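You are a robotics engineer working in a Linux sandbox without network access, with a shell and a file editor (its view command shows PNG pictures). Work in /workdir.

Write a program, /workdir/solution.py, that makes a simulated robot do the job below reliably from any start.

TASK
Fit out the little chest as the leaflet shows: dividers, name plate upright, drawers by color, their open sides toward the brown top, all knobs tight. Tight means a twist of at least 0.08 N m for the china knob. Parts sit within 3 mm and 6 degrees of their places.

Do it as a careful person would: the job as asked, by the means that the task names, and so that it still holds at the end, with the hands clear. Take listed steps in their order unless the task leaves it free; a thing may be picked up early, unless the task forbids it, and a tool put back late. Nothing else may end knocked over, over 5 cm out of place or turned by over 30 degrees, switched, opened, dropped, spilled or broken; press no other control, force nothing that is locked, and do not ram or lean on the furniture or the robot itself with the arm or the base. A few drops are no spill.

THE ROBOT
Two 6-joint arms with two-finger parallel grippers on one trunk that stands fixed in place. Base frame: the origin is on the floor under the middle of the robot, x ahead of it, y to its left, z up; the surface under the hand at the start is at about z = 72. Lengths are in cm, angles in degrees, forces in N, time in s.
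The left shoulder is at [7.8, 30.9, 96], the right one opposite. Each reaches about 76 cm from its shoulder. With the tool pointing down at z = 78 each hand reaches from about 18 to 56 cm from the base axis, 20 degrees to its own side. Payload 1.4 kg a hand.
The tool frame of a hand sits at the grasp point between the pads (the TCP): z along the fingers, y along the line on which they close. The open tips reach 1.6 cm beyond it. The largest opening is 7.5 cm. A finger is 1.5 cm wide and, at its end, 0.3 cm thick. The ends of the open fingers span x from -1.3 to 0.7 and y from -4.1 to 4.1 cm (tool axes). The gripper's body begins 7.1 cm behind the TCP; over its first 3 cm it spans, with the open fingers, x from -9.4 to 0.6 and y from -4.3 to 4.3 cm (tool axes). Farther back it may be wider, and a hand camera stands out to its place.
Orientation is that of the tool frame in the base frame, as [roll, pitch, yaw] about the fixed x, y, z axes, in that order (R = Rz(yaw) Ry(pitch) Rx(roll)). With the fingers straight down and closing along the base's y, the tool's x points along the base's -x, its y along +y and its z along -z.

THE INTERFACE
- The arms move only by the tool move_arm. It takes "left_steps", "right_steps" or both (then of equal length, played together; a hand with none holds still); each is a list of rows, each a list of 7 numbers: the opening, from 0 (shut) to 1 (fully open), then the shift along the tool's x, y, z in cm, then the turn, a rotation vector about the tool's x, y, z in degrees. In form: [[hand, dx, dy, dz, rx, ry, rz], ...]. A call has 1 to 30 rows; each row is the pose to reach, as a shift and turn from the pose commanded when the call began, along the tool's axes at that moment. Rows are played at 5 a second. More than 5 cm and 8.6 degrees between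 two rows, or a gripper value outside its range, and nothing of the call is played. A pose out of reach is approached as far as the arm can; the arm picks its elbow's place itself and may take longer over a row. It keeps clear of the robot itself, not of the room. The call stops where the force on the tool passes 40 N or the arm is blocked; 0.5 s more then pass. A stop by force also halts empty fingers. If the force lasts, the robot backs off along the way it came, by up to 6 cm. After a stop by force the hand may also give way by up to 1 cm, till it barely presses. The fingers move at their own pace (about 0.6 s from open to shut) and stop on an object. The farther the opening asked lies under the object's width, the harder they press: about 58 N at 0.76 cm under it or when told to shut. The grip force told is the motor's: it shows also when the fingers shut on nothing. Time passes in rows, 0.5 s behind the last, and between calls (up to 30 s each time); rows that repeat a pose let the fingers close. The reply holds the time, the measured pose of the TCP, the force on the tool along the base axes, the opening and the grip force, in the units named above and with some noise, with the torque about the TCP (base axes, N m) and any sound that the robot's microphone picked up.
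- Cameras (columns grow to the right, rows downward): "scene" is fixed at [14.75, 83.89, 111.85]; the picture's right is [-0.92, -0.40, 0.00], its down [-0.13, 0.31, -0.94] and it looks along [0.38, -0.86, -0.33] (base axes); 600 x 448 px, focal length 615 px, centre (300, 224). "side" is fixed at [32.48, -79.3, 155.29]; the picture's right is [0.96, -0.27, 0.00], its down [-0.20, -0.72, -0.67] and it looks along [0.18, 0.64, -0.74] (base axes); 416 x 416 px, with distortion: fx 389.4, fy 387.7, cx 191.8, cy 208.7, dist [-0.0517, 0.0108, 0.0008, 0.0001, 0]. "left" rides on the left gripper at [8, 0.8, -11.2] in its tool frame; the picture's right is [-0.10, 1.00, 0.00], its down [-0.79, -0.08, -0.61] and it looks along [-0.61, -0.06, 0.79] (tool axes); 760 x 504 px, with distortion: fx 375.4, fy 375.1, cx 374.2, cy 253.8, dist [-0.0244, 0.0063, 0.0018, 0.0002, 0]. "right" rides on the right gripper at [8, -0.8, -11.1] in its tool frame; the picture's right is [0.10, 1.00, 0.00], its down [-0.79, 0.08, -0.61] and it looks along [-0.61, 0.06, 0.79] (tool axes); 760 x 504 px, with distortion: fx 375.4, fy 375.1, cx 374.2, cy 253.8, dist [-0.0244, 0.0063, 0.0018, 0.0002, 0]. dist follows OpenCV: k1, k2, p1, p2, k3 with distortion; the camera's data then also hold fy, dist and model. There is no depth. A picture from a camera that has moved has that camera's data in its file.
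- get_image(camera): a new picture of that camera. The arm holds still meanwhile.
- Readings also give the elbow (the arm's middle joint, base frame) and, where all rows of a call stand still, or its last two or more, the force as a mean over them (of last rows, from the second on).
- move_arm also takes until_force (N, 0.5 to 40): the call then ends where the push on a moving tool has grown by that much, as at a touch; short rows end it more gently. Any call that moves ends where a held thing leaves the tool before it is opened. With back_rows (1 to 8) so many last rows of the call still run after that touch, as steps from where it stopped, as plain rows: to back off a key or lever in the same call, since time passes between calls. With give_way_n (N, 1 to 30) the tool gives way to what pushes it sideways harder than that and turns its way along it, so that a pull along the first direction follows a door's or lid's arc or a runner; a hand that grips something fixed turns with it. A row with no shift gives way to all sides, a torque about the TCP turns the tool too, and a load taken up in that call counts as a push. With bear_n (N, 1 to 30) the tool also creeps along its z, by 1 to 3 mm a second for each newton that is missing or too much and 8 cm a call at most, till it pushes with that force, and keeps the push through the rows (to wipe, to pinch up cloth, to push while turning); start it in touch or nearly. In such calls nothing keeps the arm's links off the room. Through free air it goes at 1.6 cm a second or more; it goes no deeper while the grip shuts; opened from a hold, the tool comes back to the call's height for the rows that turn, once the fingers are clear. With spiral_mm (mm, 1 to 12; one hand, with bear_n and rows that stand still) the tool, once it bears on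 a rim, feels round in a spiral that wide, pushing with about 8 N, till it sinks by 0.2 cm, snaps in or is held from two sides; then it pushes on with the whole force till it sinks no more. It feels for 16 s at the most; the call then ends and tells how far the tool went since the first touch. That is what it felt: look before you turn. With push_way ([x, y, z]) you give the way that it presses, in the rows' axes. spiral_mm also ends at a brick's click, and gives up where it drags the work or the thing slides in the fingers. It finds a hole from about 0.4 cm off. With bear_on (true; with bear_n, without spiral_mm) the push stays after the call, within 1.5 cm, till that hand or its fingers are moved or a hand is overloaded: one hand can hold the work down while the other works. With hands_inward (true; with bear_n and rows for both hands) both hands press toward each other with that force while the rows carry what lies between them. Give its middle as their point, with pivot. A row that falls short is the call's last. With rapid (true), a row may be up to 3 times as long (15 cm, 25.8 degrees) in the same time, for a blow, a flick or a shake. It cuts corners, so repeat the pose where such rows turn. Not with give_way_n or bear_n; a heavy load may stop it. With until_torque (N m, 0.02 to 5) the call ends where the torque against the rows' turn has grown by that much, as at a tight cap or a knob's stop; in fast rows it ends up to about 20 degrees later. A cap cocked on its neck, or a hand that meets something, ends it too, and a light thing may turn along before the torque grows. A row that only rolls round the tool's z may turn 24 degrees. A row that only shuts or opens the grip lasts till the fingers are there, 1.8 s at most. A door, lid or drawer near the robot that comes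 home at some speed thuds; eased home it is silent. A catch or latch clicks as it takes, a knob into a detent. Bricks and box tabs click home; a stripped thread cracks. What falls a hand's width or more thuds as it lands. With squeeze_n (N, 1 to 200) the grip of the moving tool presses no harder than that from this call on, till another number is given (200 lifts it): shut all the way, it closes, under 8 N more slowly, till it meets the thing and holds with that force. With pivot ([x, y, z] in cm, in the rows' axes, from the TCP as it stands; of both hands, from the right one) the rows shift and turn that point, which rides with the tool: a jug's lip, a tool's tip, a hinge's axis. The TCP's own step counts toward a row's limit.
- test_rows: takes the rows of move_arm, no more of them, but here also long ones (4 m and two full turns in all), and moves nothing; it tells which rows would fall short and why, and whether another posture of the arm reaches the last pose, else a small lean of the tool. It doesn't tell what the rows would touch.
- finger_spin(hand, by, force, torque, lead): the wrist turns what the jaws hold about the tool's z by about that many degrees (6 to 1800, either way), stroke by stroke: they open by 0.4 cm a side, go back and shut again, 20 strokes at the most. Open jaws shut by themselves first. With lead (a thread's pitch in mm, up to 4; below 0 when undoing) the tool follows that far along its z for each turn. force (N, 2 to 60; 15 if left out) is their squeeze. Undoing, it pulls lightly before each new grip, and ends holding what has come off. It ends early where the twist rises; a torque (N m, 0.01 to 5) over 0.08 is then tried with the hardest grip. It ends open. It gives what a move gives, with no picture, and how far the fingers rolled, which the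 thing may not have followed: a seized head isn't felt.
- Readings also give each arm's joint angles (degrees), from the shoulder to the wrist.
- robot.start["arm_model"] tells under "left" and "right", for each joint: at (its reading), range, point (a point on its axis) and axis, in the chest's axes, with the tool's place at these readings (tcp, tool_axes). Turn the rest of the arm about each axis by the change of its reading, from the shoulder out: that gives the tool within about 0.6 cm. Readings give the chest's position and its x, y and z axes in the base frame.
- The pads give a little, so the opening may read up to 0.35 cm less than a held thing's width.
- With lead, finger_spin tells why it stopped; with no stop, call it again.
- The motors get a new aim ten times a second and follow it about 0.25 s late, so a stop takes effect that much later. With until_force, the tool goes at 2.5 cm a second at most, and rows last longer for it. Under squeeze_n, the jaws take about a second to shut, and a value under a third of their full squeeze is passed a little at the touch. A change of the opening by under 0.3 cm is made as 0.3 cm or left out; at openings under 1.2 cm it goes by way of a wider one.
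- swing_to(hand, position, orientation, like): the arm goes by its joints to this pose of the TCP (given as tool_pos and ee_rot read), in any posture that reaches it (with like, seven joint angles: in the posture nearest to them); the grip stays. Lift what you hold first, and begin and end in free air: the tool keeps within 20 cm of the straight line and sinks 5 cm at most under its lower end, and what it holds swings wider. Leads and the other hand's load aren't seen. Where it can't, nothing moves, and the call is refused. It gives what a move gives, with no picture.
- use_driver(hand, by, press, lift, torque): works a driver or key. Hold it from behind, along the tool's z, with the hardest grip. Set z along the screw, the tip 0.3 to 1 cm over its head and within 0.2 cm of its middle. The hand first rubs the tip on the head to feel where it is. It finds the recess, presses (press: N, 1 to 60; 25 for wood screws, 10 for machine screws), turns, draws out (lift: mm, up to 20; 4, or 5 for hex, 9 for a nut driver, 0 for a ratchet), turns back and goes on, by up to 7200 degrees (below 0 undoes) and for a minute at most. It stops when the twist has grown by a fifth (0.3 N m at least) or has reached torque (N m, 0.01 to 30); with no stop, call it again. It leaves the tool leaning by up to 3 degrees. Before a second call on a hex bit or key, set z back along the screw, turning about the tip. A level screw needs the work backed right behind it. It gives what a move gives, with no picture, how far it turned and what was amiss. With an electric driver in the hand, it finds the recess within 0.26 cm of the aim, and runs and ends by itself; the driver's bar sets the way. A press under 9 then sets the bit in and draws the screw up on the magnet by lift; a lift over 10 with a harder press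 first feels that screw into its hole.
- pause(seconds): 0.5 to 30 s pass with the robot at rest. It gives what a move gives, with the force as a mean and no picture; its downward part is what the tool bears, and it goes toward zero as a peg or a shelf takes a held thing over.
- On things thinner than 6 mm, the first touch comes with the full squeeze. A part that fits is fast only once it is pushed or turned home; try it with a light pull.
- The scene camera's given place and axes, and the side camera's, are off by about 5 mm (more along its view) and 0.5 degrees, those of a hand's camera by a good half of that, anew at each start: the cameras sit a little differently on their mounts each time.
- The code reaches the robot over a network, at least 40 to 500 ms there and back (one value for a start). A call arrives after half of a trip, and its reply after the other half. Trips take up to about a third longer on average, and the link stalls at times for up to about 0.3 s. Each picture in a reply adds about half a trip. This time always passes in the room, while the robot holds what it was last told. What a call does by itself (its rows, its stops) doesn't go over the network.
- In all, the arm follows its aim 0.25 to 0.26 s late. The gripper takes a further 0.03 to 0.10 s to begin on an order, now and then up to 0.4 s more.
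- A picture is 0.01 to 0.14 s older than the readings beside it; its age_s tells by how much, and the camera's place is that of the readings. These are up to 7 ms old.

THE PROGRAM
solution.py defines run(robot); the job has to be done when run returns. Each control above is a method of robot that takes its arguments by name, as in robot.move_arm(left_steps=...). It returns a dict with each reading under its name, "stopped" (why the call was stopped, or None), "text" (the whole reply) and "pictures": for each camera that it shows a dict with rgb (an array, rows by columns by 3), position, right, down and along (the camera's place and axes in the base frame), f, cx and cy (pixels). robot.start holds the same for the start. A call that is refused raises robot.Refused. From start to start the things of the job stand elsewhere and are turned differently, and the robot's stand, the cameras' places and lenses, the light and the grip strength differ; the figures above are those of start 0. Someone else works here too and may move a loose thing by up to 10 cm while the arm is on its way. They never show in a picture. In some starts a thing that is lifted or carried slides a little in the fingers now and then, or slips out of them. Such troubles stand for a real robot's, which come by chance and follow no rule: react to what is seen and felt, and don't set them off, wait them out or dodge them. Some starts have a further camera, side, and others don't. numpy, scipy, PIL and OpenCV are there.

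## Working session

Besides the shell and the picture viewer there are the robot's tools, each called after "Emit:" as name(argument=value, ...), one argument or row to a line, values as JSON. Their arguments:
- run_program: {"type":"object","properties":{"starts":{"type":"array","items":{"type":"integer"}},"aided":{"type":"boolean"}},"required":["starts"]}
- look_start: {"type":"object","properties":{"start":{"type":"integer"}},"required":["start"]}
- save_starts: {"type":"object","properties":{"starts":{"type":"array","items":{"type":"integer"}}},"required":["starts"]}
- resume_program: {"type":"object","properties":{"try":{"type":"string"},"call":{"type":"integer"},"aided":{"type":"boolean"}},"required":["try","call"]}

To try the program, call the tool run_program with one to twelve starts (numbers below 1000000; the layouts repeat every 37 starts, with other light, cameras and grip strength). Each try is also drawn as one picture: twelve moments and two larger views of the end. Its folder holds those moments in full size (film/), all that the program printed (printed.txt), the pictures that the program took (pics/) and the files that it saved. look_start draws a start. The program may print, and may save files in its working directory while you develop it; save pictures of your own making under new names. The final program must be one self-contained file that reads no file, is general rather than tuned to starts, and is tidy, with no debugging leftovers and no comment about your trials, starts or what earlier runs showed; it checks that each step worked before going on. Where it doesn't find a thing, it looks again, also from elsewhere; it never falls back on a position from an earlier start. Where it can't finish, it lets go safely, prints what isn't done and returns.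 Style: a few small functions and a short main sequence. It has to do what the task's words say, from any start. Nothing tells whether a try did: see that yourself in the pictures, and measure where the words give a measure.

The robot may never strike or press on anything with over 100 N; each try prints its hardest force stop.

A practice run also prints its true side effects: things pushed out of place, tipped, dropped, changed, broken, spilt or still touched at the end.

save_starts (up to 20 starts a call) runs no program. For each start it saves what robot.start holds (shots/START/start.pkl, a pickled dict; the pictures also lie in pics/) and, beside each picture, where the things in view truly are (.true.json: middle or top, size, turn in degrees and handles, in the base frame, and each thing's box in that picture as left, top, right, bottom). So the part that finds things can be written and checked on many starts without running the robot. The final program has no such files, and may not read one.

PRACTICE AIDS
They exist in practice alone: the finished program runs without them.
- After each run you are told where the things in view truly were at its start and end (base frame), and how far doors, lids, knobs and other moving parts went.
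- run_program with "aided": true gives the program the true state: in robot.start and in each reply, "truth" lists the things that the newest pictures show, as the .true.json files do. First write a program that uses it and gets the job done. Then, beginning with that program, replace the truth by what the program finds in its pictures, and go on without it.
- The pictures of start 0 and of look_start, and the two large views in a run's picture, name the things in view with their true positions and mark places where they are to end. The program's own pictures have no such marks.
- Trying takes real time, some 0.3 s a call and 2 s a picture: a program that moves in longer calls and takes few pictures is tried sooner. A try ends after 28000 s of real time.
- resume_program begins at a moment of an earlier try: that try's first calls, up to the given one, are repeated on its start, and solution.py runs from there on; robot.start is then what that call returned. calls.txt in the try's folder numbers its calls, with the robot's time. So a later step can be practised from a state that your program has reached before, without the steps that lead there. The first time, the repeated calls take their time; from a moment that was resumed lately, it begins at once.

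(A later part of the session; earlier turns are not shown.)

```bash
cd /workdir && cat src/00_head* src/10_geometry* src/20_vision* src/30_arm*
```

```text
"""Fits out the little color chest: dividers, name plate, drawers and knobs.

Lengths are in cm and angles in radians; a pose is a 4 x 4 matrix in the base frame.
"""
import contextlib
import copy
import itertools
from collections.abc import Callable
from dataclasses import dataclass
from functools import cache

import cv2
import numpy as np
from scipy.optimize import least_squares
from scipy.spatial import ConvexHull
from scipy.spatial.transform import Rotation

DEG = np.pi / 180
TABLE = 72.0
BOARD = 72.9


class Trouble(Exception):
    """A step didn't work."""


# ---------------------------------------------------------------- poses

def shift(x=0.0, y=0.0, z=0.0):
    """Pure translations; the arguments may be arrays."""
    xyz = np.stack(np.broadcast_arrays(x, y, z), -1)
    poses = np.tile(np.eye(4), xyz.shape[:-1] + (1, 1))
    poses[..., :3, 3] = xyz
    return poses


def turn(axis, angle):
    """Pure turns about the x, y or z axis; the angle may be an array."""
    angle = np.asarray(angle, float)
    i, j = {"x": (1, 2), "y": (2, 0), "z": (0, 1)}[axis]
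    poses = np.tile(np.eye(4), angle.shape + (1, 1))
    poses[..., i, i] = poses[..., j, j] = np.cos(angle)
    poses[..., j, i] = np.sin(angle)
    poses[..., i, j] = -np.sin(angle)
    return poses


def from_twist(twist):
    """Poses from a shift and a rotation vector."""
    twist = np.asarray(twist, float)
    poses = shift(*twist[..., :3].T)
    poses[..., :3, :3] = Rotation.from_rotvec(twist[..., 3:]).as_matrix()
    return poses


def to_twist(poses):
    return np.concatenate([poses[..., :3, 3], Rotation.from_matrix(poses[..., :3, :3]).as_rotvec()], -1)


def invert(poses):
    return np.linalg.inv(poses)


def carry(poses, points):
    """Points given in the poses' axes, in the parent's axes."""
    return points @ np.swapaxes(poses[..., :3, :3], -1, -2) + poses[..., None, :3, 3]


def place(poses, point):
    return poses[..., :3, :3] @ np.asarray(point, float) + poses[..., :3, 3]


def norm(vectors):
    return np.linalg.norm(vectors, axis=-1)


def unit(vectors):
    return vectors / (norm(vectors)[..., None] + 1e-12)


def yaw_of(pose):
    return np.arctan2(pose[..., 1, 0], pose[..., 0, 0])


def lean_of(pose):
    return np.arccos(np.clip(pose[..., 2, 2], -1, 1))


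def standing(x, y, z, yaw):
    return shift(x, y, z) @ turn("z", yaw)


def pointing_down(x, y, z, yaw=0.0, pitch=0.0):
    """A tool pose; with a positive pitch the fingers point ahead."""
    return standing(x, y, z, yaw) @ turn("y", np.pi - np.asarray(pitch))


def blend(start, end, parts):
    """Poses that lie the given parts of the way from start to end."""
    return start @ from_twist(np.outer(parts, to_twist(invert(start) @ end)))


def grid(*axes):
    """All combinations of the values, as one flat array for each axis."""
    return [values.ravel() for values in np.meshgrid(*axes, indexing="ij")]


def outside(bounds, points):
    """How far outside a box the points lie."""
    beyond = np.array([np.maximum(low - along, along - high) for low, high, along in zip(*bounds, np.moveaxis(points, -1, 0))])
    return np.sqrt(np.square(np.maximum(beyond, 0)).sum(0)) + np.minimum(beyond.max(0), 0)


def penalty(room, least, enough):
    """A cost that is 0 with enough room, 4 with the least that will do, and infinite below that."""
    return np.where(room < least, np.inf, 4 * (np.maximum(enough - room, 0) / (enough - least)) ** 2)


# ---------------------------------------------------------------- the arm's build

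SHOULDER = 2.0
LINKS = np.array([26.38, 25.24, 7.37])
WRIST_TO_TCP = shift(4.4, 0, 16.64)
JOINT_LOW = np.array([-140, -80, 10, -74, -88, -118]) * DEG
JOINT_HIGH = np.array([140, 110, 160, 101, 88, 118]) * DEG
JOINT_FRICTION = np.array([0.3, 1.2, 0.8, 0.5, 0.6, 0.5]) * DEG


def arm_base(side):
    return shift(6, 30 * side, 96)


def forward(joints, side):
    """Tool poses for joint angles: base, shoulder, elbow, wrist pitch, wrist yaw and roll."""
    slopes = np.cumsum(joints[..., 1:4], -1)
    wrist = shift(SHOULDER + np.sin(slopes) @ LINKS, 0, np.cos(slopes) @ LINKS)
    hand = turn("y", slopes[..., 2]) @ turn("x", joints[..., 4]) @ turn("z", joints[..., 5])
    return arm_base(side) @ turn("z", joints[..., 0]) @ wrist @ hand @ WRIST_TO_TCP


def backward(poses, side):
    """Joint angles for tool poses. Out of reach, the elbow's angle is negative."""
    wrist = invert(arm_base(side)) @ poses @ invert(WRIST_TO_TCP)
    base = np.arctan2(wrist[..., 1, 3], wrist[..., 0, 3])
    wrist = turn("z", -base) @ wrist
    slope = np.pi - np.arctan2(wrist[..., 0, 2], -wrist[..., 2, 2])
    out = wrist[..., 0, 3] - SHOULDER - LINKS[2] * np.sin(slope)
    up = wrist[..., 2, 3] - LINKS[2] * np.cos(slope)
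    bend = (out ** 2 + up ** 2 - LINKS[0] ** 2 - LINKS[1] ** 2) / (2 * LINKS[0] * LINKS[1])
    elbow = np.where(bend > 1, 1 - bend, np.arccos(np.clip(bend, -1, 1)))
    shoulder = np.arctan2(out, up) - np.arctan2(LINKS[1] * np.sin(elbow), LINKS[0] + LINKS[1] * np.cos(elbow))
    side_turn = -np.arcsin(np.clip(wrist[..., 1, 2], -1, 1))
    roll = np.arctan2(wrist[..., 1, 0], wrist[..., 1, 1])
    return np.stack([base, shoulder, elbow, slope - shoulder - elbow, side_turn, roll], -1)


def joint_room(joints):
    """How far the nearest joint is from its end."""
    return np.minimum(joints - JOINT_LOW, JOINT_HIGH - joints).min(-1)


def joint_levers(joints):
    """The lever of the hand's weight at the shoulder, the elbow and the wrist."""
    slopes = np.cumsum(joints[..., 1:4], -1)
    reaches = np.sin(slopes) * (LINKS + [0, 0, 3])
    return np.cumsum(reaches[..., ::-1], -1)[..., ::-1]


# ---------------------------------------------------------------- pictures and edge fitting

NO_BOXES = np.zeros((0, 2, 3))
COLOR_AXES = np.float32([[1 / 3, 1, 0.5], [1 / 3, -1, 0.5], [1 / 3, 0, -1]])
PAINT_SPREAD = np.float32([0.25, 0.06, 0.08])
FINGER_OUTSIDE = np.array([[0.61, 0.295, 1.45], [0.61, 0.75, -1.1], [0.61, 1.21, -2.2], [0.61, 2.134, -4.4]])
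FINGER_INSIDE = np.array([[0.3, 0.01, 1.65], [-0.514, 0.01, 1.6], [-1.144, 0.0, 0.9], [-1.929, 0.01, 0.0],
                          [-3.113, 0.095, -1.3], [-4.366, 0.178, -2.7]])
FINGER_TIP = np.array([[0.61, 0.05, 1.56], [0.61, 0.16, 1.56]])


def on_finger(points, side, gap):
    return (np.asarray(points) + [0, gap / 2, 0]) * [1, side, 1]


class Shape:
    """Points along a thing's edges with the pieces of edge they stand for, and boxes that fill it, in its own axes."""

    def __init__(self, lines, boxes=NO_BOXES, step=0.25):
        points, tangents = [], []
        for line in lines:
            for a, b in itertools.pairwise(np.array(line, float)):
                count = max(1, round(norm(b - a) / step))
                points.append(a + np.outer((np.arange(count) + 0.5) / count, b - a))
                tangents.append(np.tile((b - a) / count, (count, 1)))
        self.points, self.tangents = np.vstack(points), np.vstack(tangents)
        self.boxes = np.sort(np.array(boxes, float), axis=1)
        low, high = self.points.min(0), self.points.max(0)
        self.middle, self.radius = (low + high) / 2, norm(high - low) / 2

    @property
    def bounds(self):
        return np.array([self.boxes[:, 0].min(0), self.boxes[:, 1].max(0)])

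    @property
    def corners(self):
        return np.c_[*grid(*self.bounds.T)]

    def edges(self, eye):
        """The edge points that the thing itself doesn't hide from the eye, and their pieces of edge."""
        seen = ~behind(self.points, eye, self.boxes)
        return self.points[seen], self.tangents[seen]


def behind(points, eye, boxes):
    """Which points one of the boxes hides from the eye."""
    enter, leave = 0.0, 1.0
    for axis in range(3):
        ray = eye[axis] - points[:, axis] + 1e-9
        first = (boxes[:, :1, axis] + 0.01 - points[:, axis]) / ray
        second = (boxes[:, 1:, axis] - 0.01 - points[:, axis]) / ray
        enter, leave = np.maximum(enter, np.minimum(first, second)), np.minimum(leave, np.maximum(first, second))
    return (leave > enter).any(0)


def uncovered(points, eye, covers):
    """Which points lie behind none of the covers, which are pairs of a pose and boxes."""
    seen = np.ones(len(points), bool)
    for pose, boxes in covers:
        local = carry(invert(pose), np.vstack([points, eye]))
        seen &= ~behind(local[:-1], local[-1], boxes)
    return seen


def finger_shape(gap, step=0.15):
    lines = [on_finger(line, side, gap) for side in (-1, 1) for line in (FINGER_OUTSIDE, FINGER_INSIDE, FINGER_TIP)]
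    return Shape(lines, step=step)


class View:
    """A picture without distortion, the camera's pose, and the mask of what the gripper leaves free."""

    def __init__(self, picture, camera, white=0.0):
        self.focal = np.array([picture["f"], picture.get("fy", picture["f"])])
        self.centre = np.array([picture["cx"], picture["cy"]])
        lens = np.c_[np.r_[np.diag(self.focal), [[0, 0]]], [*self.centre, 1]]
        bend = np.array(picture.get("dist", np.zeros(5)), float)
        straight = cv2.undistort(np.ascontiguousarray(picture["rgb"]), lens, bend)
        self.rgb = cv2.GaussianBlur(straight.astype(np.float32), (0, 0), 0.6)
        self.free = cv2.erode((straight.max(2) > 0).astype(np.uint8), np.ones((7, 7)), borderValue=0)
        self.camera, self.white = camera, white
        self.maps = {}

    def mask_gripper(self, tool, gap):
        root = [[0.61, 2.7, -5.3], [0.61, 2.8, -7.5], [0.61, 0, -7.5], [-8.6, 0.3, -7.5]]
        finger = np.vstack([FINGER_TIP, FINGER_OUTSIDE, root, FINGER_INSIDE[::-1]])
        body = [[0.8, -7, -6.1], [0.8, 7, -6.1], [2, 7, -10.5], [2, -7, -10.5]]
        hidden = np.zeros_like(self.free)
        for outline in (on_finger(finger, -1, gap), on_finger(finger, 1, gap), np.array(body)):
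            cv2.fillPoly(hidden, [self.project(carry(tool, outline)).round().astype(np.int32)], 1)
        self.free[cv2.dilate(hidden, np.ones((7, 7))) > 0] = 0

    @property
    def eye(self):
        return self.camera[:3, 3]

    def tones(self, rgb):
        """Brightness, redness and yellowness on a log scale, as against the table's."""
        return np.log(rgb + 8) @ COLOR_AXES - np.float32(self.white)

    def tones_at(self, points):
        return self.tones(self.sample(self.rgb, self.project(points)))

    def likeness(self, paint):
        """How much more each pixel is like the paint than like the table, from 0 to 1."""
        tones = self.tones(self.rgb)
        like, like_table = (np.exp(-0.5 * np.square(one / PAINT_SPREAD).sum(2)) for one in (tones - np.float32(paint), tones))
        return np.maximum(like - like_table, 0) * self.free

    def project(self, points):
        local = (points - self.eye) @ self.camera[:3, :3]
        return local[..., :2] / np.maximum(local[..., 2:], 0.5) * self.focal + self.centre

    def on_level(self, pixels, height):
        """The points at a height that the pixels show."""
        flat = (pixels - self.centre) / self.focal
        rays = np.concatenate([flat, np.ones_like(flat[..., :1])], -1) @ self.camera[:3, :3].T
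        return self.eye + rays * (height - self.eye[2]) / np.minimum(rays[..., 2:], -1e-3)

    def sample(self, image, pixels):
        """The image's values at an array of pixels; zero outside the picture."""
        rows = np.asarray(pixels, np.float32).reshape(-1, 2)
        padded = np.resize(rows, (len(rows) // 1024 + 1, 1024, 2))
        values = cv2.remap(image, padded, None, cv2.INTER_LINEAR)
        return values.reshape(-1, *image.shape[2:])[:len(rows)].reshape(pixels.shape[:-1] + image.shape[2:])

    def shows(self, points, covers=()):
        return (self.sample(self.free, self.project(points)) > 0) & uncovered(points, self.eye, covers)

    def find_edges(self, points, tangents, reach):
        """Across each point: the normal, the pixel of the likeliest edge within reach, how clear that edge is,
        and the point's share of the outline."""
        pixels = self.project(points)
        pieces = self.project(points + tangents) - pixels
        along = unit(pieces)
        normals = along[:, ::-1] * [-1, 1]
        offsets = np.arange(-reach - 1, reach + 1.1, 0.5)
        across = pixels[:, None] + normals[:, None] * offsets[:, None]
        profile = sum(self.sample(self.rgb, across + step * along[:, None]) for step in (-1, 0, 1)) / 3
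        slope = norm(profile[:, 2:] - profile[:, :-2])
        before, here, after = slope[:, :-2], slope[:, 1:-1], slope[:, 2:]
        peaks = (here > before) & (here >= after) & (here > 3) & (self.sample(self.free, across[:, 2:-2]) > 0)
        places = offsets[2:-2] + 0.25 * peaks * (before - after) / np.where(peaks, before - 2 * here + after, -1)
        merit = peaks * np.minimum(here, 25) * np.exp(-0.5 * (places / (0.6 * reach)) ** 2)
        best = np.arange(len(points)), merit.argmax(1)
        clear = peaks[best] * np.minimum(here[best] / 14, 1)
        return normals, pixels + normals * places[best][:, None], clear, np.minimum(norm(pieces) / 4, 2)

    def edge_maps(self, shrink):
        """Of the shrunk picture, for each of 8 directions: how well an edge that runs this way shows nearby."""
        if shrink not in self.maps:
            small, free = (cv2.resize(image, None, fx=1 / shrink, fy=1 / shrink, interpolation=cv2.INTER_AREA)
                           for image in (np.sqrt(self.rgb + 10), self.free.astype(np.float32)))
            slope = cv2.Sobel(small, -1, 1, 0) + 1j * cv2.Sobel(small, -1, 0, 1)
            doubled = (slope ** 2).sum(2)
            size = np.sqrt(abs(doubled))
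            strength = np.minimum(size / 4, 1) * size / (cv2.dilate(size, np.ones((3, 3))) + 0.01) * (free > 0.99)
            maps = []
            for way in range(8):
                match = np.maximum(-np.cos(np.angle(doubled) - way * np.pi / 4), 0) ** 4
                near = cv2.GaussianBlur(cv2.dilate((strength * match).astype(np.float32), np.ones((3, 3))), (0, 0), 1.0)
                maps.append(np.pad((near - 0.6 * cv2.blur(near, (21, 21)) - 0.1) * free, 1))
            self.maps[shrink] = np.array(maps)
        return self.maps[shrink]


def scan(shape, pose, view, radius, covers=()):
    """Slides a shape over the view, by a radius in cm at most. Gives its best score and the pose that has it."""
    middle = place(pose, shape.middle)
    scale = view.focal[0] / max((middle - view.eye) @ view.camera[:3, 2], 5)
    shrink = int(np.clip(shape.radius * scale / 28 + 0.5, 1, 6))
    maps = view.edge_maps(shrink)
    points, tangents = shape.edges(place(invert(pose), view.eye))
    seen = uncovered(carry(pose, points), view.eye, covers)
    points, tangents = carry(pose, points[seen]), tangents[seen] @ pose[:3, :3].T
    pixels = view.project(points)
    along = view.project(points + tangents) - pixels
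    ways = np.round(np.arctan2(along[:, 1], along[:, 0]) * 8 / np.pi).astype(int) % 8
    reach = int(radius * scale / shrink / 2) + 1
    steps = 2 * np.arange(-reach, reach + 1)
    columns, rows = np.round((pixels.T + 0.5) / shrink + 0.5).astype(int)[:, :, None] + steps
    looked_up = maps[ways[:, None, None], rows.clip(0, maps.shape[1] - 1)[:, :, None],
                     columns.clip(0, maps.shape[2] - 1)[:, None]]
    scores = np.tensordot(norm(along), looked_up, 1) / (norm(along).sum() + 1)
    row, column = np.unravel_index(scores.argmax(), scores.shape)
    moved = view.on_level(view.project(middle) + shrink * steps[[column, row]], middle[2])
    return scores.max(), shift(*moved - middle) @ pose


@dataclass
class Fit:
    pose: np.ndarray
    quality: float
    count: float
    strain: float = 0.0

    @property
    def evidence(self):
        return (self.quality - 0.4) * self.count - self.strain


def match_edges(shape, frame, inner, view, reach, covers):
    """The shape's visible edge points in the frame's axes, and the edges that the view has near them."""
    pose = frame @ inner
    points, tangents = shape.edges(place(invert(pose), view.eye))
    seen = view.shows(carry(pose, points), covers)
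    found = view.find_edges(carry(pose, points[seen]), tangents[seen] @ pose[:3, :3].T, reach)
    return view, carry(inner, points[seen]), *found


def edge_errors(frame, view, points, normals, targets):
    """How far the edges lie from the projected points, and how that changes with a twist of the frame."""
    to_camera = invert(view.camera) @ frame
    local = carry(to_camera, points)
    pull = normals * view.focal / local[:, 2:]
    pull = np.c_[pull, -(pull * local[:, :2]).sum(1) / local[:, 2]] @ to_camera[:3, :3]
    return ((targets - view.project(carry(frame, points))) * normals).sum(1), np.c_[pull, np.cross(points, pull)]


def fit_shape(shape, pose, view, spread, reaches=(8, 5, 3, 2), covers=(), anchor=None, axes=None):
    """Moves a shape onto the edges in a view. The spread tells how far it may lie from the anchor,
    along and about the given axes. Both are the first pose unless they are given."""
    anchor = pose if anchor is None else anchor
    axes = anchor if axes is None else axes
    inner = invert(axes) @ anchor
    frame = pose @ invert(inner)
    stiffness = np.diag(1 / np.square(spread))
    for reach in reaches:
        *match, clear, shares = match_edges(shape, frame, inner, view, reach, covers)
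        if shares.sum() < 6:
            return Fit(pose, 0.0, 0)
        for _ in range(2):
            errors, slopes = edge_errors(frame, *match)
            weighted = slopes.T * clear * shares / (1 + (4 * errors / reach) ** 2)
            back = stiffness @ to_twist(invert(frame) @ axes)
            frame = frame @ from_twist(np.linalg.solve(weighted @ slopes + stiffness, weighted @ errors + back))
    strain = np.square(to_twist(invert(axes) @ frame) / spread).sum() / 2
    return Fit(frame @ inner, np.average(clear * (abs(errors) < 1), weights=shares), shares.sum(), strain)


def best_fit(shape, poses, view, spread, tries=20, **options):
    """The best fit from the poses, and from chance poses near the best one while that isn't clear."""
    options.setdefault("anchor", poses[0])
    best = max((fit_shape(shape, pose, view, spread, **options) for pose in poses), key=lambda fit: fit.evidence)
    chance = np.random.default_rng(0)
    for _ in range(tries):
        if best.quality > 0.92:
            break
        centre = shift(*place(best.pose, shape.middle))
        steps = chance.normal(size=7)
        sight = centre[:3, 3] - view.eye
        twist = np.r_[norm(sight) * 0.007 * steps[:3] + sight * 0.03 * steps[3], np.median(spread[3:]) * steps[4:] / 2]
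        fit = fit_shape(shape, centre @ from_twist(twist) @ invert(centre) @ best.pose, view, spread, **options)
        best = max(best, fit, key=lambda fit: fit.evidence)
    return best


def table_color(views):
    """The commonest color in the views."""
    colors = np.vstack([view.tones(view.rgb[::4, ::4][view.free[::4, ::4] > 0]) + view.white for view in views])
    common = np.median(colors, 0)
    for _ in range(6):
        common = colors[norm((colors - common) / PAINT_SPREAD) < 1].mean(0)
    return common


def loose(cm, degrees):
    """A spread that is the same along all axes."""
    return np.array([cm] * 3 + [degrees * DEG] * 3)


# ---------------------------------------------------------------- an arm

FULL_GAP = 7.5
USUAL_ERRORS = np.r_[np.array([0, 0, -0.5, 0.5, 0, 0, 0.017, 0.031, 0.065]) * DEG, 0.3, 0, 0, 0, -1 * DEG]
ERROR_SPREAD = np.r_[np.array([0.6, 1.2, 1.3, 3.5, 1.5, 3, 0.02, 0.02, 0.03]) * DEG, 1.4, 0.6, 0.6, [0.5 * DEG] * 2]
WOBBLE = np.outer([(-1) ** (row // 2) * (2.2 - 0.22 * (row // 2)) for row in range(18)],
                  JOINT_FRICTION * [1, 1, -1, 1, 1, 1])


def true_joints(joints, errors):
    """The joints' true angles, given their readings and the arm's errors."""
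    bent = joints + errors[:6]
    bent[..., 1:4] += joint_levers(joints) * errors[6:9]
    return bent


def stand_error(side, errors):
    return arm_base(side) @ from_twist([*errors[9:], 0]) @ invert(arm_base(side))


def true_pose(joints, side, errors):
    return stand_error(side, errors) @ forward(true_joints(joints, errors), side)


def read_pose(reply, name):
    pose = shift(*reply[name + "_tool_pos"])
    pose[:3, :3] = Rotation.from_euler("xyz", reply[name + "_ee_rot"], degrees=True).as_matrix()
    return pose


def read_camera(picture):
    pose = shift(*picture["position"])
    pose[:3, :3] = Rotation.from_matrix(np.c_[picture["right"], picture["down"], picture["along"]]).as_matrix()
    return pose


class Arm:
    """One arm with its camera. All poses are true ones: the readings are corrected by `errors`, which
    holds the joints' offsets, their sag, and the shift and lean of the arm's base.
    `failed` lists the tool poses that have led to trouble."""

    def __init__(self, robot, name):
        self.robot, self.name = robot, name
        self.side = 1 if name == "left" else -1
        self.errors = USUAL_ERRORS
        self.opening = 1.0
        self.white = 0.0
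        self.failed = []
        self.take_reply(robot.start)
        self.aim = self.joints
        self.read_mount = invert(read_pose(robot.start, name)) @ read_camera(robot.start["pictures"][name])
        self.mount = self.read_mount

    def take_reply(self, reply):
        self.reply = reply
        self.joints = backward(read_pose(reply, self.name), self.side)
        self.gap = reply[self.name + "_finger_gap"]

    @property
    def tool(self):
        return true_pose(self.joints, self.side, self.errors)

    def solve(self, poses):
        """The readings at which the tool truly has these poses."""
        wanted = backward(invert(stand_error(self.side, self.errors)) @ poses, self.side)
        joints = wanted - self.errors[:6]
        return joints + wanted - true_joints(joints, self.errors)

    def room(self, poses):
        """How far the poses are from the joints' ends and from a stretched elbow."""
        return np.minimum(joint_room(self.solve(poses)), (backward(poses, self.side)[..., 2] - JOINT_LOW[2]) / 2)

    def rows(self, path):
        steps = to_twist(invert(forward(self.aim, self.side)) @ forward(path, self.side))
        return np.c_[np.full(len(path), self.opening), steps[:, :3], steps[:, 3:] / DEG].tolist()

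    def send(self, path, **options):
        """Plays joint angles in one call, a row each, and tells why it was stopped, if it was."""
        try:
            self.take_reply(self.robot.move_arm(**{self.name + "_steps": self.rows(path)}, **options))
        except self.robot.Refused as refusal:
            return str(refusal)
        lost = norm((forward(path[-1], self.side) - forward(self.joints, self.side))[:3, 3]) > 4
        stopped = self.reply["stopped"] or ("the arm fell short" if lost else None)
        self.aim = self.joints if stopped else path[-1]
        return stopped

    def play(self, path, **options):
        for part in np.array_split(path, len(path) // 23 + 1):
            stopped = self.send(part, **options)
            if stopped:
                self.failed.append(true_pose(path[-1], self.side, self.errors))
                raise Trouble(stopped)

    def reset_aim(self):
        """Rows count from the pose commanded last. This commands a known one."""
        pose = forward(self.joints, self.side)
        angles = Rotation.from_matrix(pose[:3, :3]).as_euler("xyz", degrees=True).tolist()
        with contextlib.suppress(self.robot.Refused):
            reply = self.robot.swing_to(hand=self.name, position=pose[:3, 3].tolist(), orientation=angles,
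                                        like=self.reply[self.name + "_joint angles"])
            self.aim = self.joints
            self.take_reply(reply)

    def spaced(self, path, step, degrees=7):
        """Rows from the aim through the path, at most a step in cm and so many degrees apart."""
        path = np.vstack([self.aim, path])
        poses = forward(path, self.side)
        moves = to_twist(invert(poses[:-1]) @ poses[1:])
        way = np.r_[0, np.cumsum(np.maximum(norm(moves[:, :3]) / step, norm(moves[:, 3:]) / (degrees * DEG)) + 1e-6)]
        marks = np.linspace(0, way[-1], int(way[-1]) + 2)[1:]
        return np.stack([np.interp(marks, way, column) for column in path.T], -1)

    def line(self, pose, step=2.0, wobble=False):
        """Moves straight to a pose. A dying wobble at the end shakes the joints free of their friction."""
        path = self.solve(blend(true_pose(self.aim, self.side, self.errors), pose, np.linspace(0, 1, 13)[1:]))
        if wobble:
            self.play(np.vstack([self.spaced(path, step), path[-1] + WOBBLE, path[-1]]))
            self.aim = (self.aim + self.joints) / 2
        else:
            self.play(self.spaced(path, step))

    def shake(self, poses):
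        """Passes the poses with a tremble that keeps the joints from sticking."""
        rows = np.arange(len(poses))[:, None]
        waves = np.clip(1.5 * np.sin(2 * np.pi * rows / [4, 6, 6, 6, 5, 4.5] + 0.4), -1, 1) * [1, 1, -1, 1, 1, 1]
        path = self.solve(poses) + 1.3 * JOINT_FRICTION * waves * np.minimum(rows[::-1] / 4, 1)
        self.play(np.vstack([self.spaced(path[:1], 3.0), path[1:]]))

    def swing(self, pose):
        """Goes by the joints to a pose, no lower on the way than at the lower end and clear of the arm's base."""
        path = self.aim + np.outer(np.linspace(0, 1, 21), self.solve(pose) - self.aim)
        poses = forward(path, self.side)
        sunk = np.maximum(poses[[0, -1], 2, 3].min() - poses[:, 2, 3], 0)
        out = norm((place(poses, (10, 0, -12)) - arm_base(self.side)[:3, 3])[:, :2])
        near = np.maximum(min(12, out[0], out[-1]) - out, 0)
        moved = backward(shift(near * np.cos(path[:, 0]), near * np.sin(path[:, 0]), sunk) @ poses, self.side)
        self.play(self.spaced(np.where((joint_room(moved) > 0)[:, None], moved, path)[1:], 4.0))

    def set_gap(self, gap, rows=3, **options):
        self.opening = min(gap / FULL_GAP, 1.0)
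        self.play(np.tile(self.aim, (rows, 1)), **options)

    def look(self, masked=True):
        picture = self.robot.get_image(camera=self.name)["pictures"][self.name]
        self.joints = backward(read_camera(picture) @ invert(self.read_mount), self.side)
        view = View(picture, self.tool @ self.mount, self.white)
        view.arm, view.joints = self, self.joints
        if masked:
            view.mask_gripper(self.tool, self.gap)
        return view
```

```bash
cd /workdir && cat src/40_shapes* src/45_parts* src/55_bench* src/60_find*
```

```text
# ---------------------------------------------------------------- the things' shapes

RIM = 5.2
FLOOR = 0.6
CELL_X, CELL_Y = 5.9, 5.1


def rectangle(x0, x1, y0, y1, z):
    return [(x0, y0, z), (x1, y0, z), (x1, y1, z), (x0, y1, z), (x0, y0, z)]


def circle(x, y, z, radius, corners=12):
    radius /= np.cos(np.pi / corners)
    return [(x + radius * np.cos(a), y + radius * np.sin(a), z) for a in np.linspace(0, 2 * np.pi, corners + 1)]


def chest_shape():
    """The chest lies on its back; the origin is under the middle of its cavity, y points to the brown top."""
    lines = [rectangle(-9.8, 9.8, -6.05, 8.25, RIM), rectangle(-10.4, 10.4, 8.3, 9.15, 5.8)]
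    boxes = [[(-9.8, -7.65, 0), (9.8, 8.25, FLOOR)], [(-10.4, 8.3, 0), (10.4, 9.15, 5.8)],
             [(-9.8, -6.05, 0), (9.8, -5.15, RIM)], [(-9.8, 5.15, 0), (9.8, 8.25, RIM)]]
    for side in (-1, 1):
        boxes.append([(side * 8.9, -6.05, 0), (side * 9.8, 8.25, RIM)])
        lines += [[(side * 9.8, -6.05, 0), (side * 9.8, -6.05, RIM)], [(side * 10.4, 9.15, 0), (side * 10.4, 9.15, 5.8)]]
        for a, b in ((-4.85, -0.31), (0.31, 4.85)):
            boxes.append([(side * 8.6, a, 0), (side * 9.8, b, RIM)])
            lines += [[(side * 8.6, a, z), (side * 8.6, b, z)] for z in (FLOOR, RIM)]
        for a, b in ((-8.6, -3.26), (-2.64, 2.64), (3.26, 8.6)):
            boxes.append([(a, side * 4.85, 0), (b, side * 5.85, RIM)])
            lines += [[(a, side * 4.85, z), (b, side * 4.85, z)] for z in (FLOOR, RIM)]
        grooves = [(side * 8.6, y) for y in (-0.31, 0.31)] + [(x, side * 4.85) for x in (-3.26, -2.64, 2.64, 3.26)]
        lines += [[(x, y, FLOOR), (x, y, RIM)] for x, y in grooves]
    return Shape(lines, boxes, step=0.3)


def divider_shape(half, notches, notches_up):
    """A divider stands on its origin's level and runs along x. The short edges across it count manifold,
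    as they alone place it when it is seen edge-on."""
    edge, other = (4.4, 0) if notches_up else (0, 4.4)
    outline = [(-half, other), (-half, edge)]
    for x in notches:
        outline += [(x - 0.31, edge), (x - 0.31, 2.2), (x + 0.31, 2.2), (x + 0.31, edge)]
    outline += [(half, edge), (half, other), (-half, other)]
    lines = [[(x, y, z) for x, z in outline] for y in (-0.25, 0.25)]
    lines += 5 * [[(x, -0.2, z), (x, 0.2, z)] for x, z in outline[:-1]]
    ends = np.array([x for x, z in outline if z == edge]).reshape(-1, 2)
    boxes = [[(-half, -0.25, 2.2), (half, 0.25, other)]] + [[(a, -0.25, edge), (b, 0.25, other)] for a, b in ends]
    return Shape(lines, boxes, step=0.2)


def plate_shape():
    """The plate's origin is under its middle, y points to the top of its word."""
    lines = [line for z in (0.02, 1.0) for side in (-1, 1)
             for line in ([(-2.5, side, z), (2.5, side, z)], [(2.7 * side, -0.8, z), (2.7 * side, 0.8, z)])]
    lines += [circle(x, 0, 1, 0.29, 8) for x in (-2.1, 2.1)]
    return Shape(lines, [[(-2.7, -1, 0), (2.7, 1, 1)]], step=0.15)


def drawer_shape(whole):
    """A drawer, or its front alone. It stands on its origin's level with its front up, y points to its open side."""
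    lines = [line for z in (4.29, 5.17) for side in (-1, 1) for line in (
        [(-2.6, 2.42 * side, z), (2.6, 2.42 * side, z)], [(2.82 * side, -2.2, z), (2.82 * side, 2.2, z)])]
    if whole:
        lines += [rectangle(-2.56, 2.56, -2.2, 2.2, 0)]
        lines += [[(x, y, 0), (x, y, 4.25)] for x in (-2.56, 2.56) for y in (-2.2, 2.2)]
    boxes = [[(-2.82, -2.42, 4.29), (2.82, 2.42, 5.17)], [(-2.56, -2.2, 0), (2.56, 2.2, 4.3)],
             [(-0.3, -0.3, 5), (0.3, 0.3, 6.2)]]
    return Shape(lines, boxes)


class KnobShape(Shape):
    """A knob stands on its origin. It is a turned body, so its outline depends on the eye."""
    RADII = np.array([0, 0.3, 0.8, 0.62, 0.62, 1.0, 1.15, 1.13, 0.8, 0])
    HEIGHTS = np.array([0, 0, 0, 0.5, 0.95, 1.15, 1.45, 1.93, 2.3, 2.4])

    def __init__(self):
        super().__init__([[(0, 0, 0), (0, 0, 2.8)]], [[(-1, -1, 1), (1, 1, 2.4)], [(-0.7, -0.7, 0), (0.7, 0.7, 1)]])
        way = np.arange(32) * np.pi / 16
        outward = np.c_[np.cos(way), np.sin(way), 0 * way]
        self.rings = self.RADII[:, None, None] * outward + self.HEIGHTS[:, None, None] * [0, 0, 1]
        self.points = self.rings[:, ::4].reshape(-1, 3)
        self.around = np.cross([0, 0, np.pi / 16], self.rings)
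        self.upward = np.diff(self.rings, axis=0) / 2

    def edges(self, eye):
        facing = (np.cross(self.around[2], self.upward) * (eye - self.rings[1:])).sum(2) > 0
        on_ring = facing[:-1] != facing[1:]
        on_ring[:2] |= facing[0]
        on_ring[6] |= unit(eye)[2] > 0.65
        on_ring[2:4] = False
        on_band = (facing != np.roll(facing, 1, axis=1)) & (self.RADII[1:] * self.RADII[:-1] > 0)[:, None]
        starts, pieces = self.rings[:-1][on_band], self.upward[on_band]
        points = np.vstack([self.rings[1:-1][on_ring], starts + 0.5 * pieces, starts + 1.5 * pieces])
        tangents = np.vstack([self.around[1:-1][on_ring], pieces, pieces])
        rises = (self.HEIGHTS[:, None] - points[:, 2]) / (eye[2] - points[:, 2] + 1e-9)
        crossings = points[:, :2] + rises[..., None] * (eye - points)[:, :2]
        hidden = ((rises > 1e-6) & (norm(crossings) < self.RADII[:, None] - 0.02)).any(0)
        return points[~hidden], tangents[~hidden]


def rail_shape(divider):
    """The rails on a board between which a divider stands at first."""
    half = divider.bounds[1, 0] - 1
    return Shape([rectangle(-half, half, -1.15, 1.15, 1.35)], [[(-half, -1.15, 0), (half, 1.15, 1.35)]])


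def hidden_by(cover, shape):
    """The shape, with the cover standing round it."""
    both = copy.copy(shape)
    both.boxes = np.unique(np.vstack([shape.boxes, cover.boxes]), axis=0)
    return both


def filled(chest, seats):
    """The chest's shape with the parts in it, which are pairs of a seat and a shape. Knobs only hide edges."""
    whole = copy.copy(chest)
    for seat, shape in seats:
        whole.boxes = np.vstack([whole.boxes, np.sort(carry(seat, shape.boxes), axis=1)])
        if shape is not KNOB:
            shown = FRONT if shape is DRAWER else shape
            whole.points = np.vstack([whole.points, carry(seat, shown.points[::2])])
            whole.tangents = np.vstack([whole.tangents, shown.tangents[::2] @ seat[:3, :3].T])
    return whole


CHEST = chest_shape()
LONG_DIVIDER = divider_shape(8.85, (-2.95, 2.95), True)
SHORT_DIVIDER = divider_shape(5.1, (0,), False)
PLATE = plate_shape()
DRAWER = drawer_shape(True)
FRONT = drawer_shape(False)
KNOB = KnobShape()


# ---------------------------------------------------------------- the kinds of parts

@dataclass(eq=False)
class Grip:
    """The tool's pose in a part's axes, the width that it holds, and what it costs to carry and to fit a part so."""
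    pose: np.ndarray
    width: float
    cost: float
    fitting_cost: float


@dataclass(eq=False)
class Kind:
    """What like parts share. Rests are the ways in which one may be found, stands those in which it may be set down,
    and twins the turns that change nothing for its use. The spot is where its paint shows."""
    name: str
    shape: Shape
    paint: tuple = ()
    spot: tuple = ()
    rests: list = ()
    stands: list = ()
    twins: list = (np.eye(4),)
    grips: list = ()
    count: int = 1
    rails: Shape = None

    @property
    def resting(self):
        """The shape as it shows on the table."""
        return hidden_by(self.rails, self.shape) if self.rails else self.shape


@dataclass(eq=False)
class Part:
    """A thing on the table. Once it is fitted, its seat is its pose in the chest's axes.
    It is done when it has been found home or tight there."""
    kind: Kind
    pose: np.ndarray
    seat: np.ndarray = None
    done: bool = False

    @property
    def shape(self):
        return self.kind.resting if self.seat is None else self.kind.shape

    @property
    def middle(self):
        return place(self.pose, self.kind.shape.middle)


def tipped(axis, degrees, lift):
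    return shift(z=lift) @ turn(axis, degrees * DEG)


def turned(poses, step, end=180):
    """The poses, each turned about the upright in steps of so many degrees."""
    return [turn("z", yaw * DEG) @ pose for pose in poses for yaw in range(0, end, step)]


def grips_at(point, width, yaws, slants, fitting=None):
    """Grips that have the middle of the pads at the point or, at some cost, just short of it. A slanted grip tilts
    about the line on which the fingers close. `fitting` has the costs of the slants with which a part can be fitted."""
    return [Grip(pointing_down(*point, yaw * DEG, slant * DEG) @ shift(0.3, 0, -0.8 - short), width,
                 min(abs(slant) / 30, 1) + 5 * short, np.inf if short else (fitting or {}).get(slant, np.inf))
            for yaw in yaws for slant in slants for short in (0, 0.35)]


def divider_kind(name, shape, count):
    fitting = {0: 0, 11: 0.7, 22: 2, -20: 3}
    grips = grips_at((shape.bounds[0, 0] + 2.6, 0, 3.2), 0.5, [0], fitting, fitting)
    return Kind(name, shape, (-0.38, 0.18, 0.41), (0, 0, 3), turned([UPRIGHT], 5), turned([UPRIGHT], 20),
                turned([UPRIGHT], 180, 360), grips, count, rail_shape(shape))


def drawer_kind(color, paint):
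    lying = [tipped("x", 87, 2.2), tipped("x", -87, 2.2), tipped("y", 87, 2.55), tipped("y", -87, 2.55)]
    rests = turned([UPRIGHT], 10) + turned([tipped("x", 16, 0), tipped("y", 16, 0)], 15, 360) + turned(lying[::2], 12, 360)
    slants, fitting = (0, 11, 22, -20, 45, -43, 70, -70, 90, -90, 110, -110), {0: 0, 11: 0.3, 22: 2}
    grips = grips_at((0, 0, 4.9), 4.9, (0, 180), slants, fitting) + grips_at((0, 0, 4.9), 5.7, (90, 270), slants, fitting)
    stands = turned([UPRIGHT], 30, 360) + turned(lying, 60, 360)
    return Kind(color + " drawer", DRAWER, paint, (0, 0, 5), rests, stands, grips=grips)


def plate_kind():
    rests = turned([UPRIGHT], 10) + turned([tipped("x", 18, 0), tipped("y", 14, 0)], 15, 360)
    slants = (0, 11, 25, -15)
    grips = grips_at((0, 0, 1), 2.0, (0, 180), slants) + grips_at((0, 0, 1), 5.4, (90, 270), slants, {0: 0, 11: 0.5})
    return Kind("name plate", PLATE, (-0.72, -0.02, -0.09), (0, 0, 1), rests, turned([UPRIGHT], 30, 360), grips=grips)


def knob_kind():
    """With a slant of 11 degrees the wrist stays above the knob as the hand turns it."""
    rests = [UPRIGHT, tipped("x", 180, 2.4)] + turned([tipped("y", 74, 0.7)], 20, 360)
    stands = rests[:2] + turned([tipped("y", 74, 0.75), tipped("y", 100, 1.5)], 40, 360)
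    grips = (grips_at((0, 0, 1.75), 2.3, [0], (11, -15, 30, -33, 42, 58, -58, 74, -74, 90, -90), {11: 0})
             + grips_at((0, 0, 1.25), 2.3, [0], (140, -138, 162, -162, 180)))
    return Kind("knob", KNOB, (0.33, -0.03, -0.03), (0, 0, 1.8), rests, stands, turned([UPRIGHT], 20, 360), grips, 6)


def chest_kind():
    walls = [((x, y, RIM - 1), (90, 270)) for x in (-9.2, 9.2) for y in (-2.5, 2.5)]
    walls += [((x, -5.45, RIM - 1), (0, 180)) for x in (-5.9, 0, 5.9)]
    grips = [grip for point, yaws in walls for grip in grips_at(point, 1.2, yaws, (0, 15), {0: 0, 15: 0})]
    return Kind("chest", CHEST, grips=grips)


UPRIGHT = np.eye(4)
DRAWER_PAINTS = {"red": (-0.72, 0.78, 0.41), "yellow": (-0.36, 0.2, 0.87), "green": (-0.26, -0.12, 0.1),
                 "pink": (0.0, 0.2, 0.07), "teal": (-0.6, -0.47, -0.36), "grey": (-0.62, -0.02, -0.12)}
DRAWERS = [drawer_kind(color, paint) for color, paint in DRAWER_PAINTS.items()]
LONG = divider_kind("long divider", LONG_DIVIDER, 1)
SHORT = divider_kind("short divider", SHORT_DIVIDER, 2)
NAME_PLATE, KNOBS, FRAME = plate_kind(), knob_kind(), chest_kind()
KINDS = [*DRAWERS, LONG, SHORT, NAME_PLATE, KNOBS]


# ---------------------------------------------------------------- what stands on the table

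BOARD_HALF = np.array([14, 11])


def off_board(board, points):
    """How far outside a board the points lie."""
    return (abs((points[..., :2] - board[:2, 3]) @ board[:2, :2]) - BOARD_HALF).max(-1)


class Bench:
    """The arms, and all that is known to be on the table."""

    def __init__(self, arms, chest, boards):
        self.arms, self.boards = arms, boards
        self.chest = Part(FRAME, chest)
        self.parts = [self.chest]
        self.hold = None
        self.chance = np.random.default_rng(0)
        corners = np.array(rectangle(-BOARD_HALF[0], BOARD_HALF[0], -BOARD_HALF[1], BOARD_HALF[1], 0))
        self.outline = ConvexHull(carry(np.array(boards), corners).reshape(-1, 3)[:, :2]).equations

    def known(self, kind):
        return [part for part in self.parts if part.kind is kind]

    def loose(self, kind):
        return [part for part in self.known(kind) if part.seat is None]

    def fitted(self):
        return [part for part in self.parts if part.seat is not None]

    def move_chest(self, pose):
        self.chest.pose = pose
        for part in self.fitted():
            part.pose = pose @ part.seat

    def covers(self, *but):
        return [(part.pose, part.shape.boxes) for part in self.parts if part not in but]

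    def off_boards(self, points):
        return np.min([off_board(board, points) for board in self.boards], 0)

    def level(self, points):
        return np.where(self.off_boards(points) < 0, BOARD, TABLE)

    def beyond(self, points):
        """How far the points lie outside the ground that the two boards span."""
        return (points[..., :2] @ self.outline[:, :2].T + self.outline[:, 2]).max(-1)

    def clearance(self, points, *but):
        """How far the points are from the things on the table, up to 3 cm."""
        room = np.full(points.shape[:-1], 3.0)
        for part in self.parts:
            if part not in but:
                near = outside(part.middle + np.outer([-1, 1], [part.shape.radius + 3] * 3), points) < 0
                local = carry(invert(part.pose), points[near])
                room[near] = np.minimum(room[near], outside(part.shape.bounds, local))
        return room


# ---------------------------------------------------------------- finding things

STEP = 0.5
MAP_X, MAP_Y = np.meshgrid(np.arange(5, 85, STEP), np.arange(-70, 80, STEP), indexing="ij")
BOARD_PAINT = (0.1, 0.09, 0.25)
CLEAR, DOUBTFUL = 0.68, 0.5


def mosaics(views, paint, heights):
    """Maps of how like the paint the views show each place, at each of the heights."""
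    points = np.stack(np.broadcast_arrays(MAP_X, MAP_Y, np.reshape(heights, (-1, 1, 1))), -1).astype(np.float32)
    sums = np.zeros(points.shape[:-1] + (2,), np.float32)
    for view in views:
        nearness = (1 + np.square(points - view.eye).sum(-1, keepdims=True) / 30 ** 2) ** -3
        sums += nearness * view.sample(np.dstack([view.likeness(paint), view.free]), view.project(points))
    return sums[..., 0] / (sums[..., 1] + 0.005)


def find_boards(views):
    """The poses of the two boards on which the parts were laid out."""
    wood = np.minimum(2 * mosaics(views, BOARD_PAINT, BOARD)[0], 1)
    around = np.stack(np.meshgrid(*[np.arange(-22, 22.1, STEP)] * 2, indexing="ij"), -1)
    yaws = np.arange(180) * DEG
    outlines = [off_board(turn("z", yaw), around) for yaw in yaws]
    scores = np.array([cv2.filter2D(wood, -1, -np.sin(out.clip(-3, 3) * np.pi / 3)) for out in outlines])
    boards = []
    for _ in range(2):
        way, *cell = np.unravel_index(scores.argmax(), scores.shape)
        boards.append(standing(MAP_X[*cell], MAP_Y[*cell], TABLE, yaws[way]))
        scores[:, np.hypot(MAP_X - MAP_X[*cell], MAP_Y - MAP_Y[*cell]) < 22] = 0
    return boards


def paint_spots(bench, kind, views):
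    """Points at which the views agree in showing the kind's paint, the clearest first."""
    heights = TABLE + np.array([1.5, 2.7, 4.2, 5.7])
    maps = np.array([cv2.GaussianBlur(one, (0, 0), min(kind.shape.radius, 4) * 0.3 / STEP)
                     for one in mosaics(views, kind.paint, heights)])
    best = maps.max(0)
    best -= cv2.blur(best, (int(4 * kind.shape.radius / STEP),) * 2)
    best *= np.clip((14 - bench.beyond(np.dstack([MAP_X, MAP_Y]))) / 10, 0, 1)
    peaks = (best == cv2.dilate(best, np.ones((5, 5)))) & (best > 0.02)
    return np.c_[MAP_X[peaks], MAP_Y[peaks], heights[maps.argmax(0)[peaks]]][np.argsort(-best[peaks])]


def best_views(views, point, radius, covers, count=4):
    """The views that show most of what lies around the point, and from nearest."""
    around = point + min(radius, 4) * np.array(circle(0, 0, 0, 1, 8) + [(0, 0, 0)] * 4)
    merits = np.array([(view.shows(around, covers).mean() - 0.5) / norm(view.eye - point) ** 2 for view in views])
    return [views[index] for index in np.argsort(-merits)[:count] if merits[index] > 0]


def fit_upright(shape, pose, view, spread, covers, **options):
    """A fit whose spread is given in the room's axes: sideways, in height, in lean and in turn."""
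    spread = np.array(spread)[[0, 0, 1, 2, 2, 3]] * [1, 1, 1, DEG, DEG, DEG]
    return fit_shape(shape, pose, view, spread, covers=covers, axes=shift(*place(pose, shape.middle)), **options)


def merge_fits(shape, fits, views, prior):
    """One pose from a fit in each view: the mean turn, where the lines of sight meet."""
    weights = np.array([max(fit.quality - 0.5, 0.01) ** 2 for fit in fits])
    middles = [place(fit.pose, shape.middle) for fit in fits]
    sights = [unit(middle - view.eye) for middle, view in zip(middles, views)]
    across = [weight * (np.eye(3) - 0.98 * np.outer(sight, sight)) for weight, sight in zip(weights, sights)]
    pull = np.diag([0, 0, 0.03 * weights.sum()])
    middle = np.linalg.solve(sum(across) + pull, sum(map(np.dot, across, middles)) + pull @ place(prior, shape.middle))
    pose = shift(*middle)
    pose[:3, :3] = Rotation.from_matrix([fit.pose[:3, :3] for fit in fits]).mean(weights).as_matrix()
    return pose @ shift(*-shape.middle)


def paint_match(kind, pose, views, covers):
    """How well the views show the kind's paint on the first box of its shape, from 0 to 1."""
    cube = np.c_[*grid(*[np.linspace(0, 1, 5)] * 3)]
    low, high = kind.shape.boxes[0]
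    skin = carry(pose, low + (high - low) * cube[(cube % 1 == 0).sum(1) == 1])
    tones = np.vstack([view.tones_at(skin)[view.shows(skin, [*covers, (pose, kind.shape.boxes)])] for view in views])
    return np.exp(-(norm((np.median(tones, 0) - kind.paint) / PAINT_SPREAD) / 5.5) ** 4) if len(tones) else 0.0


def fit_in_views(kind, pose, views, covers):
    """Fits a part to all the views at once. Wrong paint lowers the quality."""
    shape = kind.resting
    for spread in ((0.7, 0.4, 6, 6), (0.4, 0.3, 4, 4)):
        pose = merge_fits(shape, [fit_upright(shape, pose, view, spread, covers) for view in views], views, pose)
    fits = [fit_upright(shape, pose, view, (0.2, 0.15, 1.5, 1.5), covers, reaches=(4, 3, 2)) for view in views]
    counts = np.array([fit.count for fit in fits]) + 1e-6
    quality = np.average([fit.quality for fit in fits], weights=counts) * paint_match(kind, pose, views, covers)
    return Fit(pose, quality * min(counts.sum() / 30 / shape.radius, 1), counts.sum(), sum(fit.strain for fit in fits))


def recognize(bench, kind, spot, views, guesses=()):
    """The best fit of the kind near a spot, in whichever way it rests there."""
    covers, shape = bench.covers(), kind.resting
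    poses = [shift(*spot[:2] - place(rest, kind.spot)[:2], bench.level(spot)) @ rest for rest in kind.rests]
    firsts = list(guesses)
    for view in views[:2]:
        scans = sorted((scan(shape, pose, view, shape.radius * 0.7, covers) for pose in poses), key=lambda one: -one[0])
        fits = [fit_upright(shape, pose, view, (1, 0.4, 8, 8), covers) for _, pose in scans[:8]]
        firsts += [fit.pose for fit in sorted(fits, key=lambda fit: -fit.evidence)[:3]]
    fits = [fit_in_views(kind, pose, views, covers) for pose in firsts]
    leans = lean_of(np.array(kind.rests))
    fits = [fit for fit in fits if vacant(bench, place(fit.pose, shape.middle))
            and abs(lean_of(fit.pose) - leans).min() < 14 * DEG]
    return max(fits, key=lambda fit: fit.evidence, default=Fit(poses[0], 0.0, 0))


def vacant(bench, point):
    """Whether no known thing stands at the point."""
    return bench.clearance(np.array([[*point[:2], bench.level(point) + 1.5]]))[0] > 0.1


def find_parts(bench, kind, views):
    """Adds the missing parts of a kind to the bench, as far as the views show them."""
    doubtful = []
    for spot in paint_spots(bench, kind, views)[:30]:
        while len(bench.known(kind)) < kind.count and vacant(bench, spot):
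            fit = recognize(bench, kind, spot, best_views(views, spot, kind.shape.radius, bench.covers()))
            if fit.quality < CLEAR + 0.05:
                doubtful += [fit] if fit.quality > DOUBTFUL else []
                break
            bench.parts.append(Part(kind, fit.pose))
    for fit in sorted(doubtful, key=lambda fit: -fit.evidence):
        if len(bench.known(kind)) < kind.count and vacant(bench, place(fit.pose, kind.shape.middle)):
            bench.parts.append(Part(kind, fit.pose))


def open_side_vote(view, pose, covers):
    """Above 0 if the view shows that a drawer is open toward its y: the walls' edges are brighter than the inside."""
    eye = place(invert(pose), view.eye)
    side = np.sign(eye[1])
    facing = side * unit(eye - [0, 2.2 * side, 2.5])[1]
    rim, inside = (carry(pose, np.r_[np.c_[*grid([-x, x], [2.2 * side], np.linspace(0.8, 3.6, 15))],
                                     np.c_[*grid(np.linspace(-1.8, 1.8, 15), [2.2 * side], [z])]])
                   for x, z in ((2.33, 0.2), (1.85, 0.75)))
    seen = view.shows(rim, [*covers, (pose, DRAWER.boxes)]) & view.shows(inside, covers)
    steps = (view.tones_at(rim) - view.tones_at(inside))[seen, 0]
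    return side * np.clip((steps - 0.085).sum() / len(rim) / 0.04, -2, 2) * np.clip((facing - 0.2) / 0.25, 0, 1)


@cache
def word_pattern():
    drawn = cv2.putText(np.zeros((60, 260), np.uint8), "COLORS", (10, 45), cv2.FONT_HERSHEY_TRIPLEX, 1.5, 255, 3)
    x, y, width, height = cv2.boundingRect(drawn)
    word = np.float32(drawn[y - 8:y + height + 8, x:x + width])
    word = cv2.GaussianBlur(cv2.resize(word, (64, 16), interpolation=cv2.INTER_AREA), (0, 0), 0.8)
    return word - word.mean(1, keepdims=True)


def word_vote(view, pose, covers):
    """Above 0 if the view shows that the plate's word stands upright toward its y."""
    y, x = grid(np.arange(11.5, -12, -1) * 0.05, np.arange(-37.5, 38) * 0.05)
    points = carry(pose, np.c_[x, y, np.ones_like(x)])
    seen = view.tones_at(points)[:, 0].reshape(24, 76)
    seen = seen - seen.mean(1, keepdims=True)
    upright, reverse = (cv2.matchTemplate(one.copy(), word_pattern(), cv2.TM_CCOEFF_NORMED).max()
                        for one in (seen, seen[::-1, ::-1]))
    return 5 * (upright - reverse) * view.shows(points, covers).mean()


def direction_vote(kind, pose, views, covers):
    """Above 0 if the part has this pose, below 0 if it is turned round. Some kinds are the same both ways."""
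    vote = {DRAWER: open_side_vote, PLATE: word_vote}.get(kind.shape)
    if vote is None:
        return np.inf
    return sum(vote(view, fit_upright(kind.shape, pose, view, (0.3, 0.2, 2, 2), covers).pose, covers) for view in views)
```

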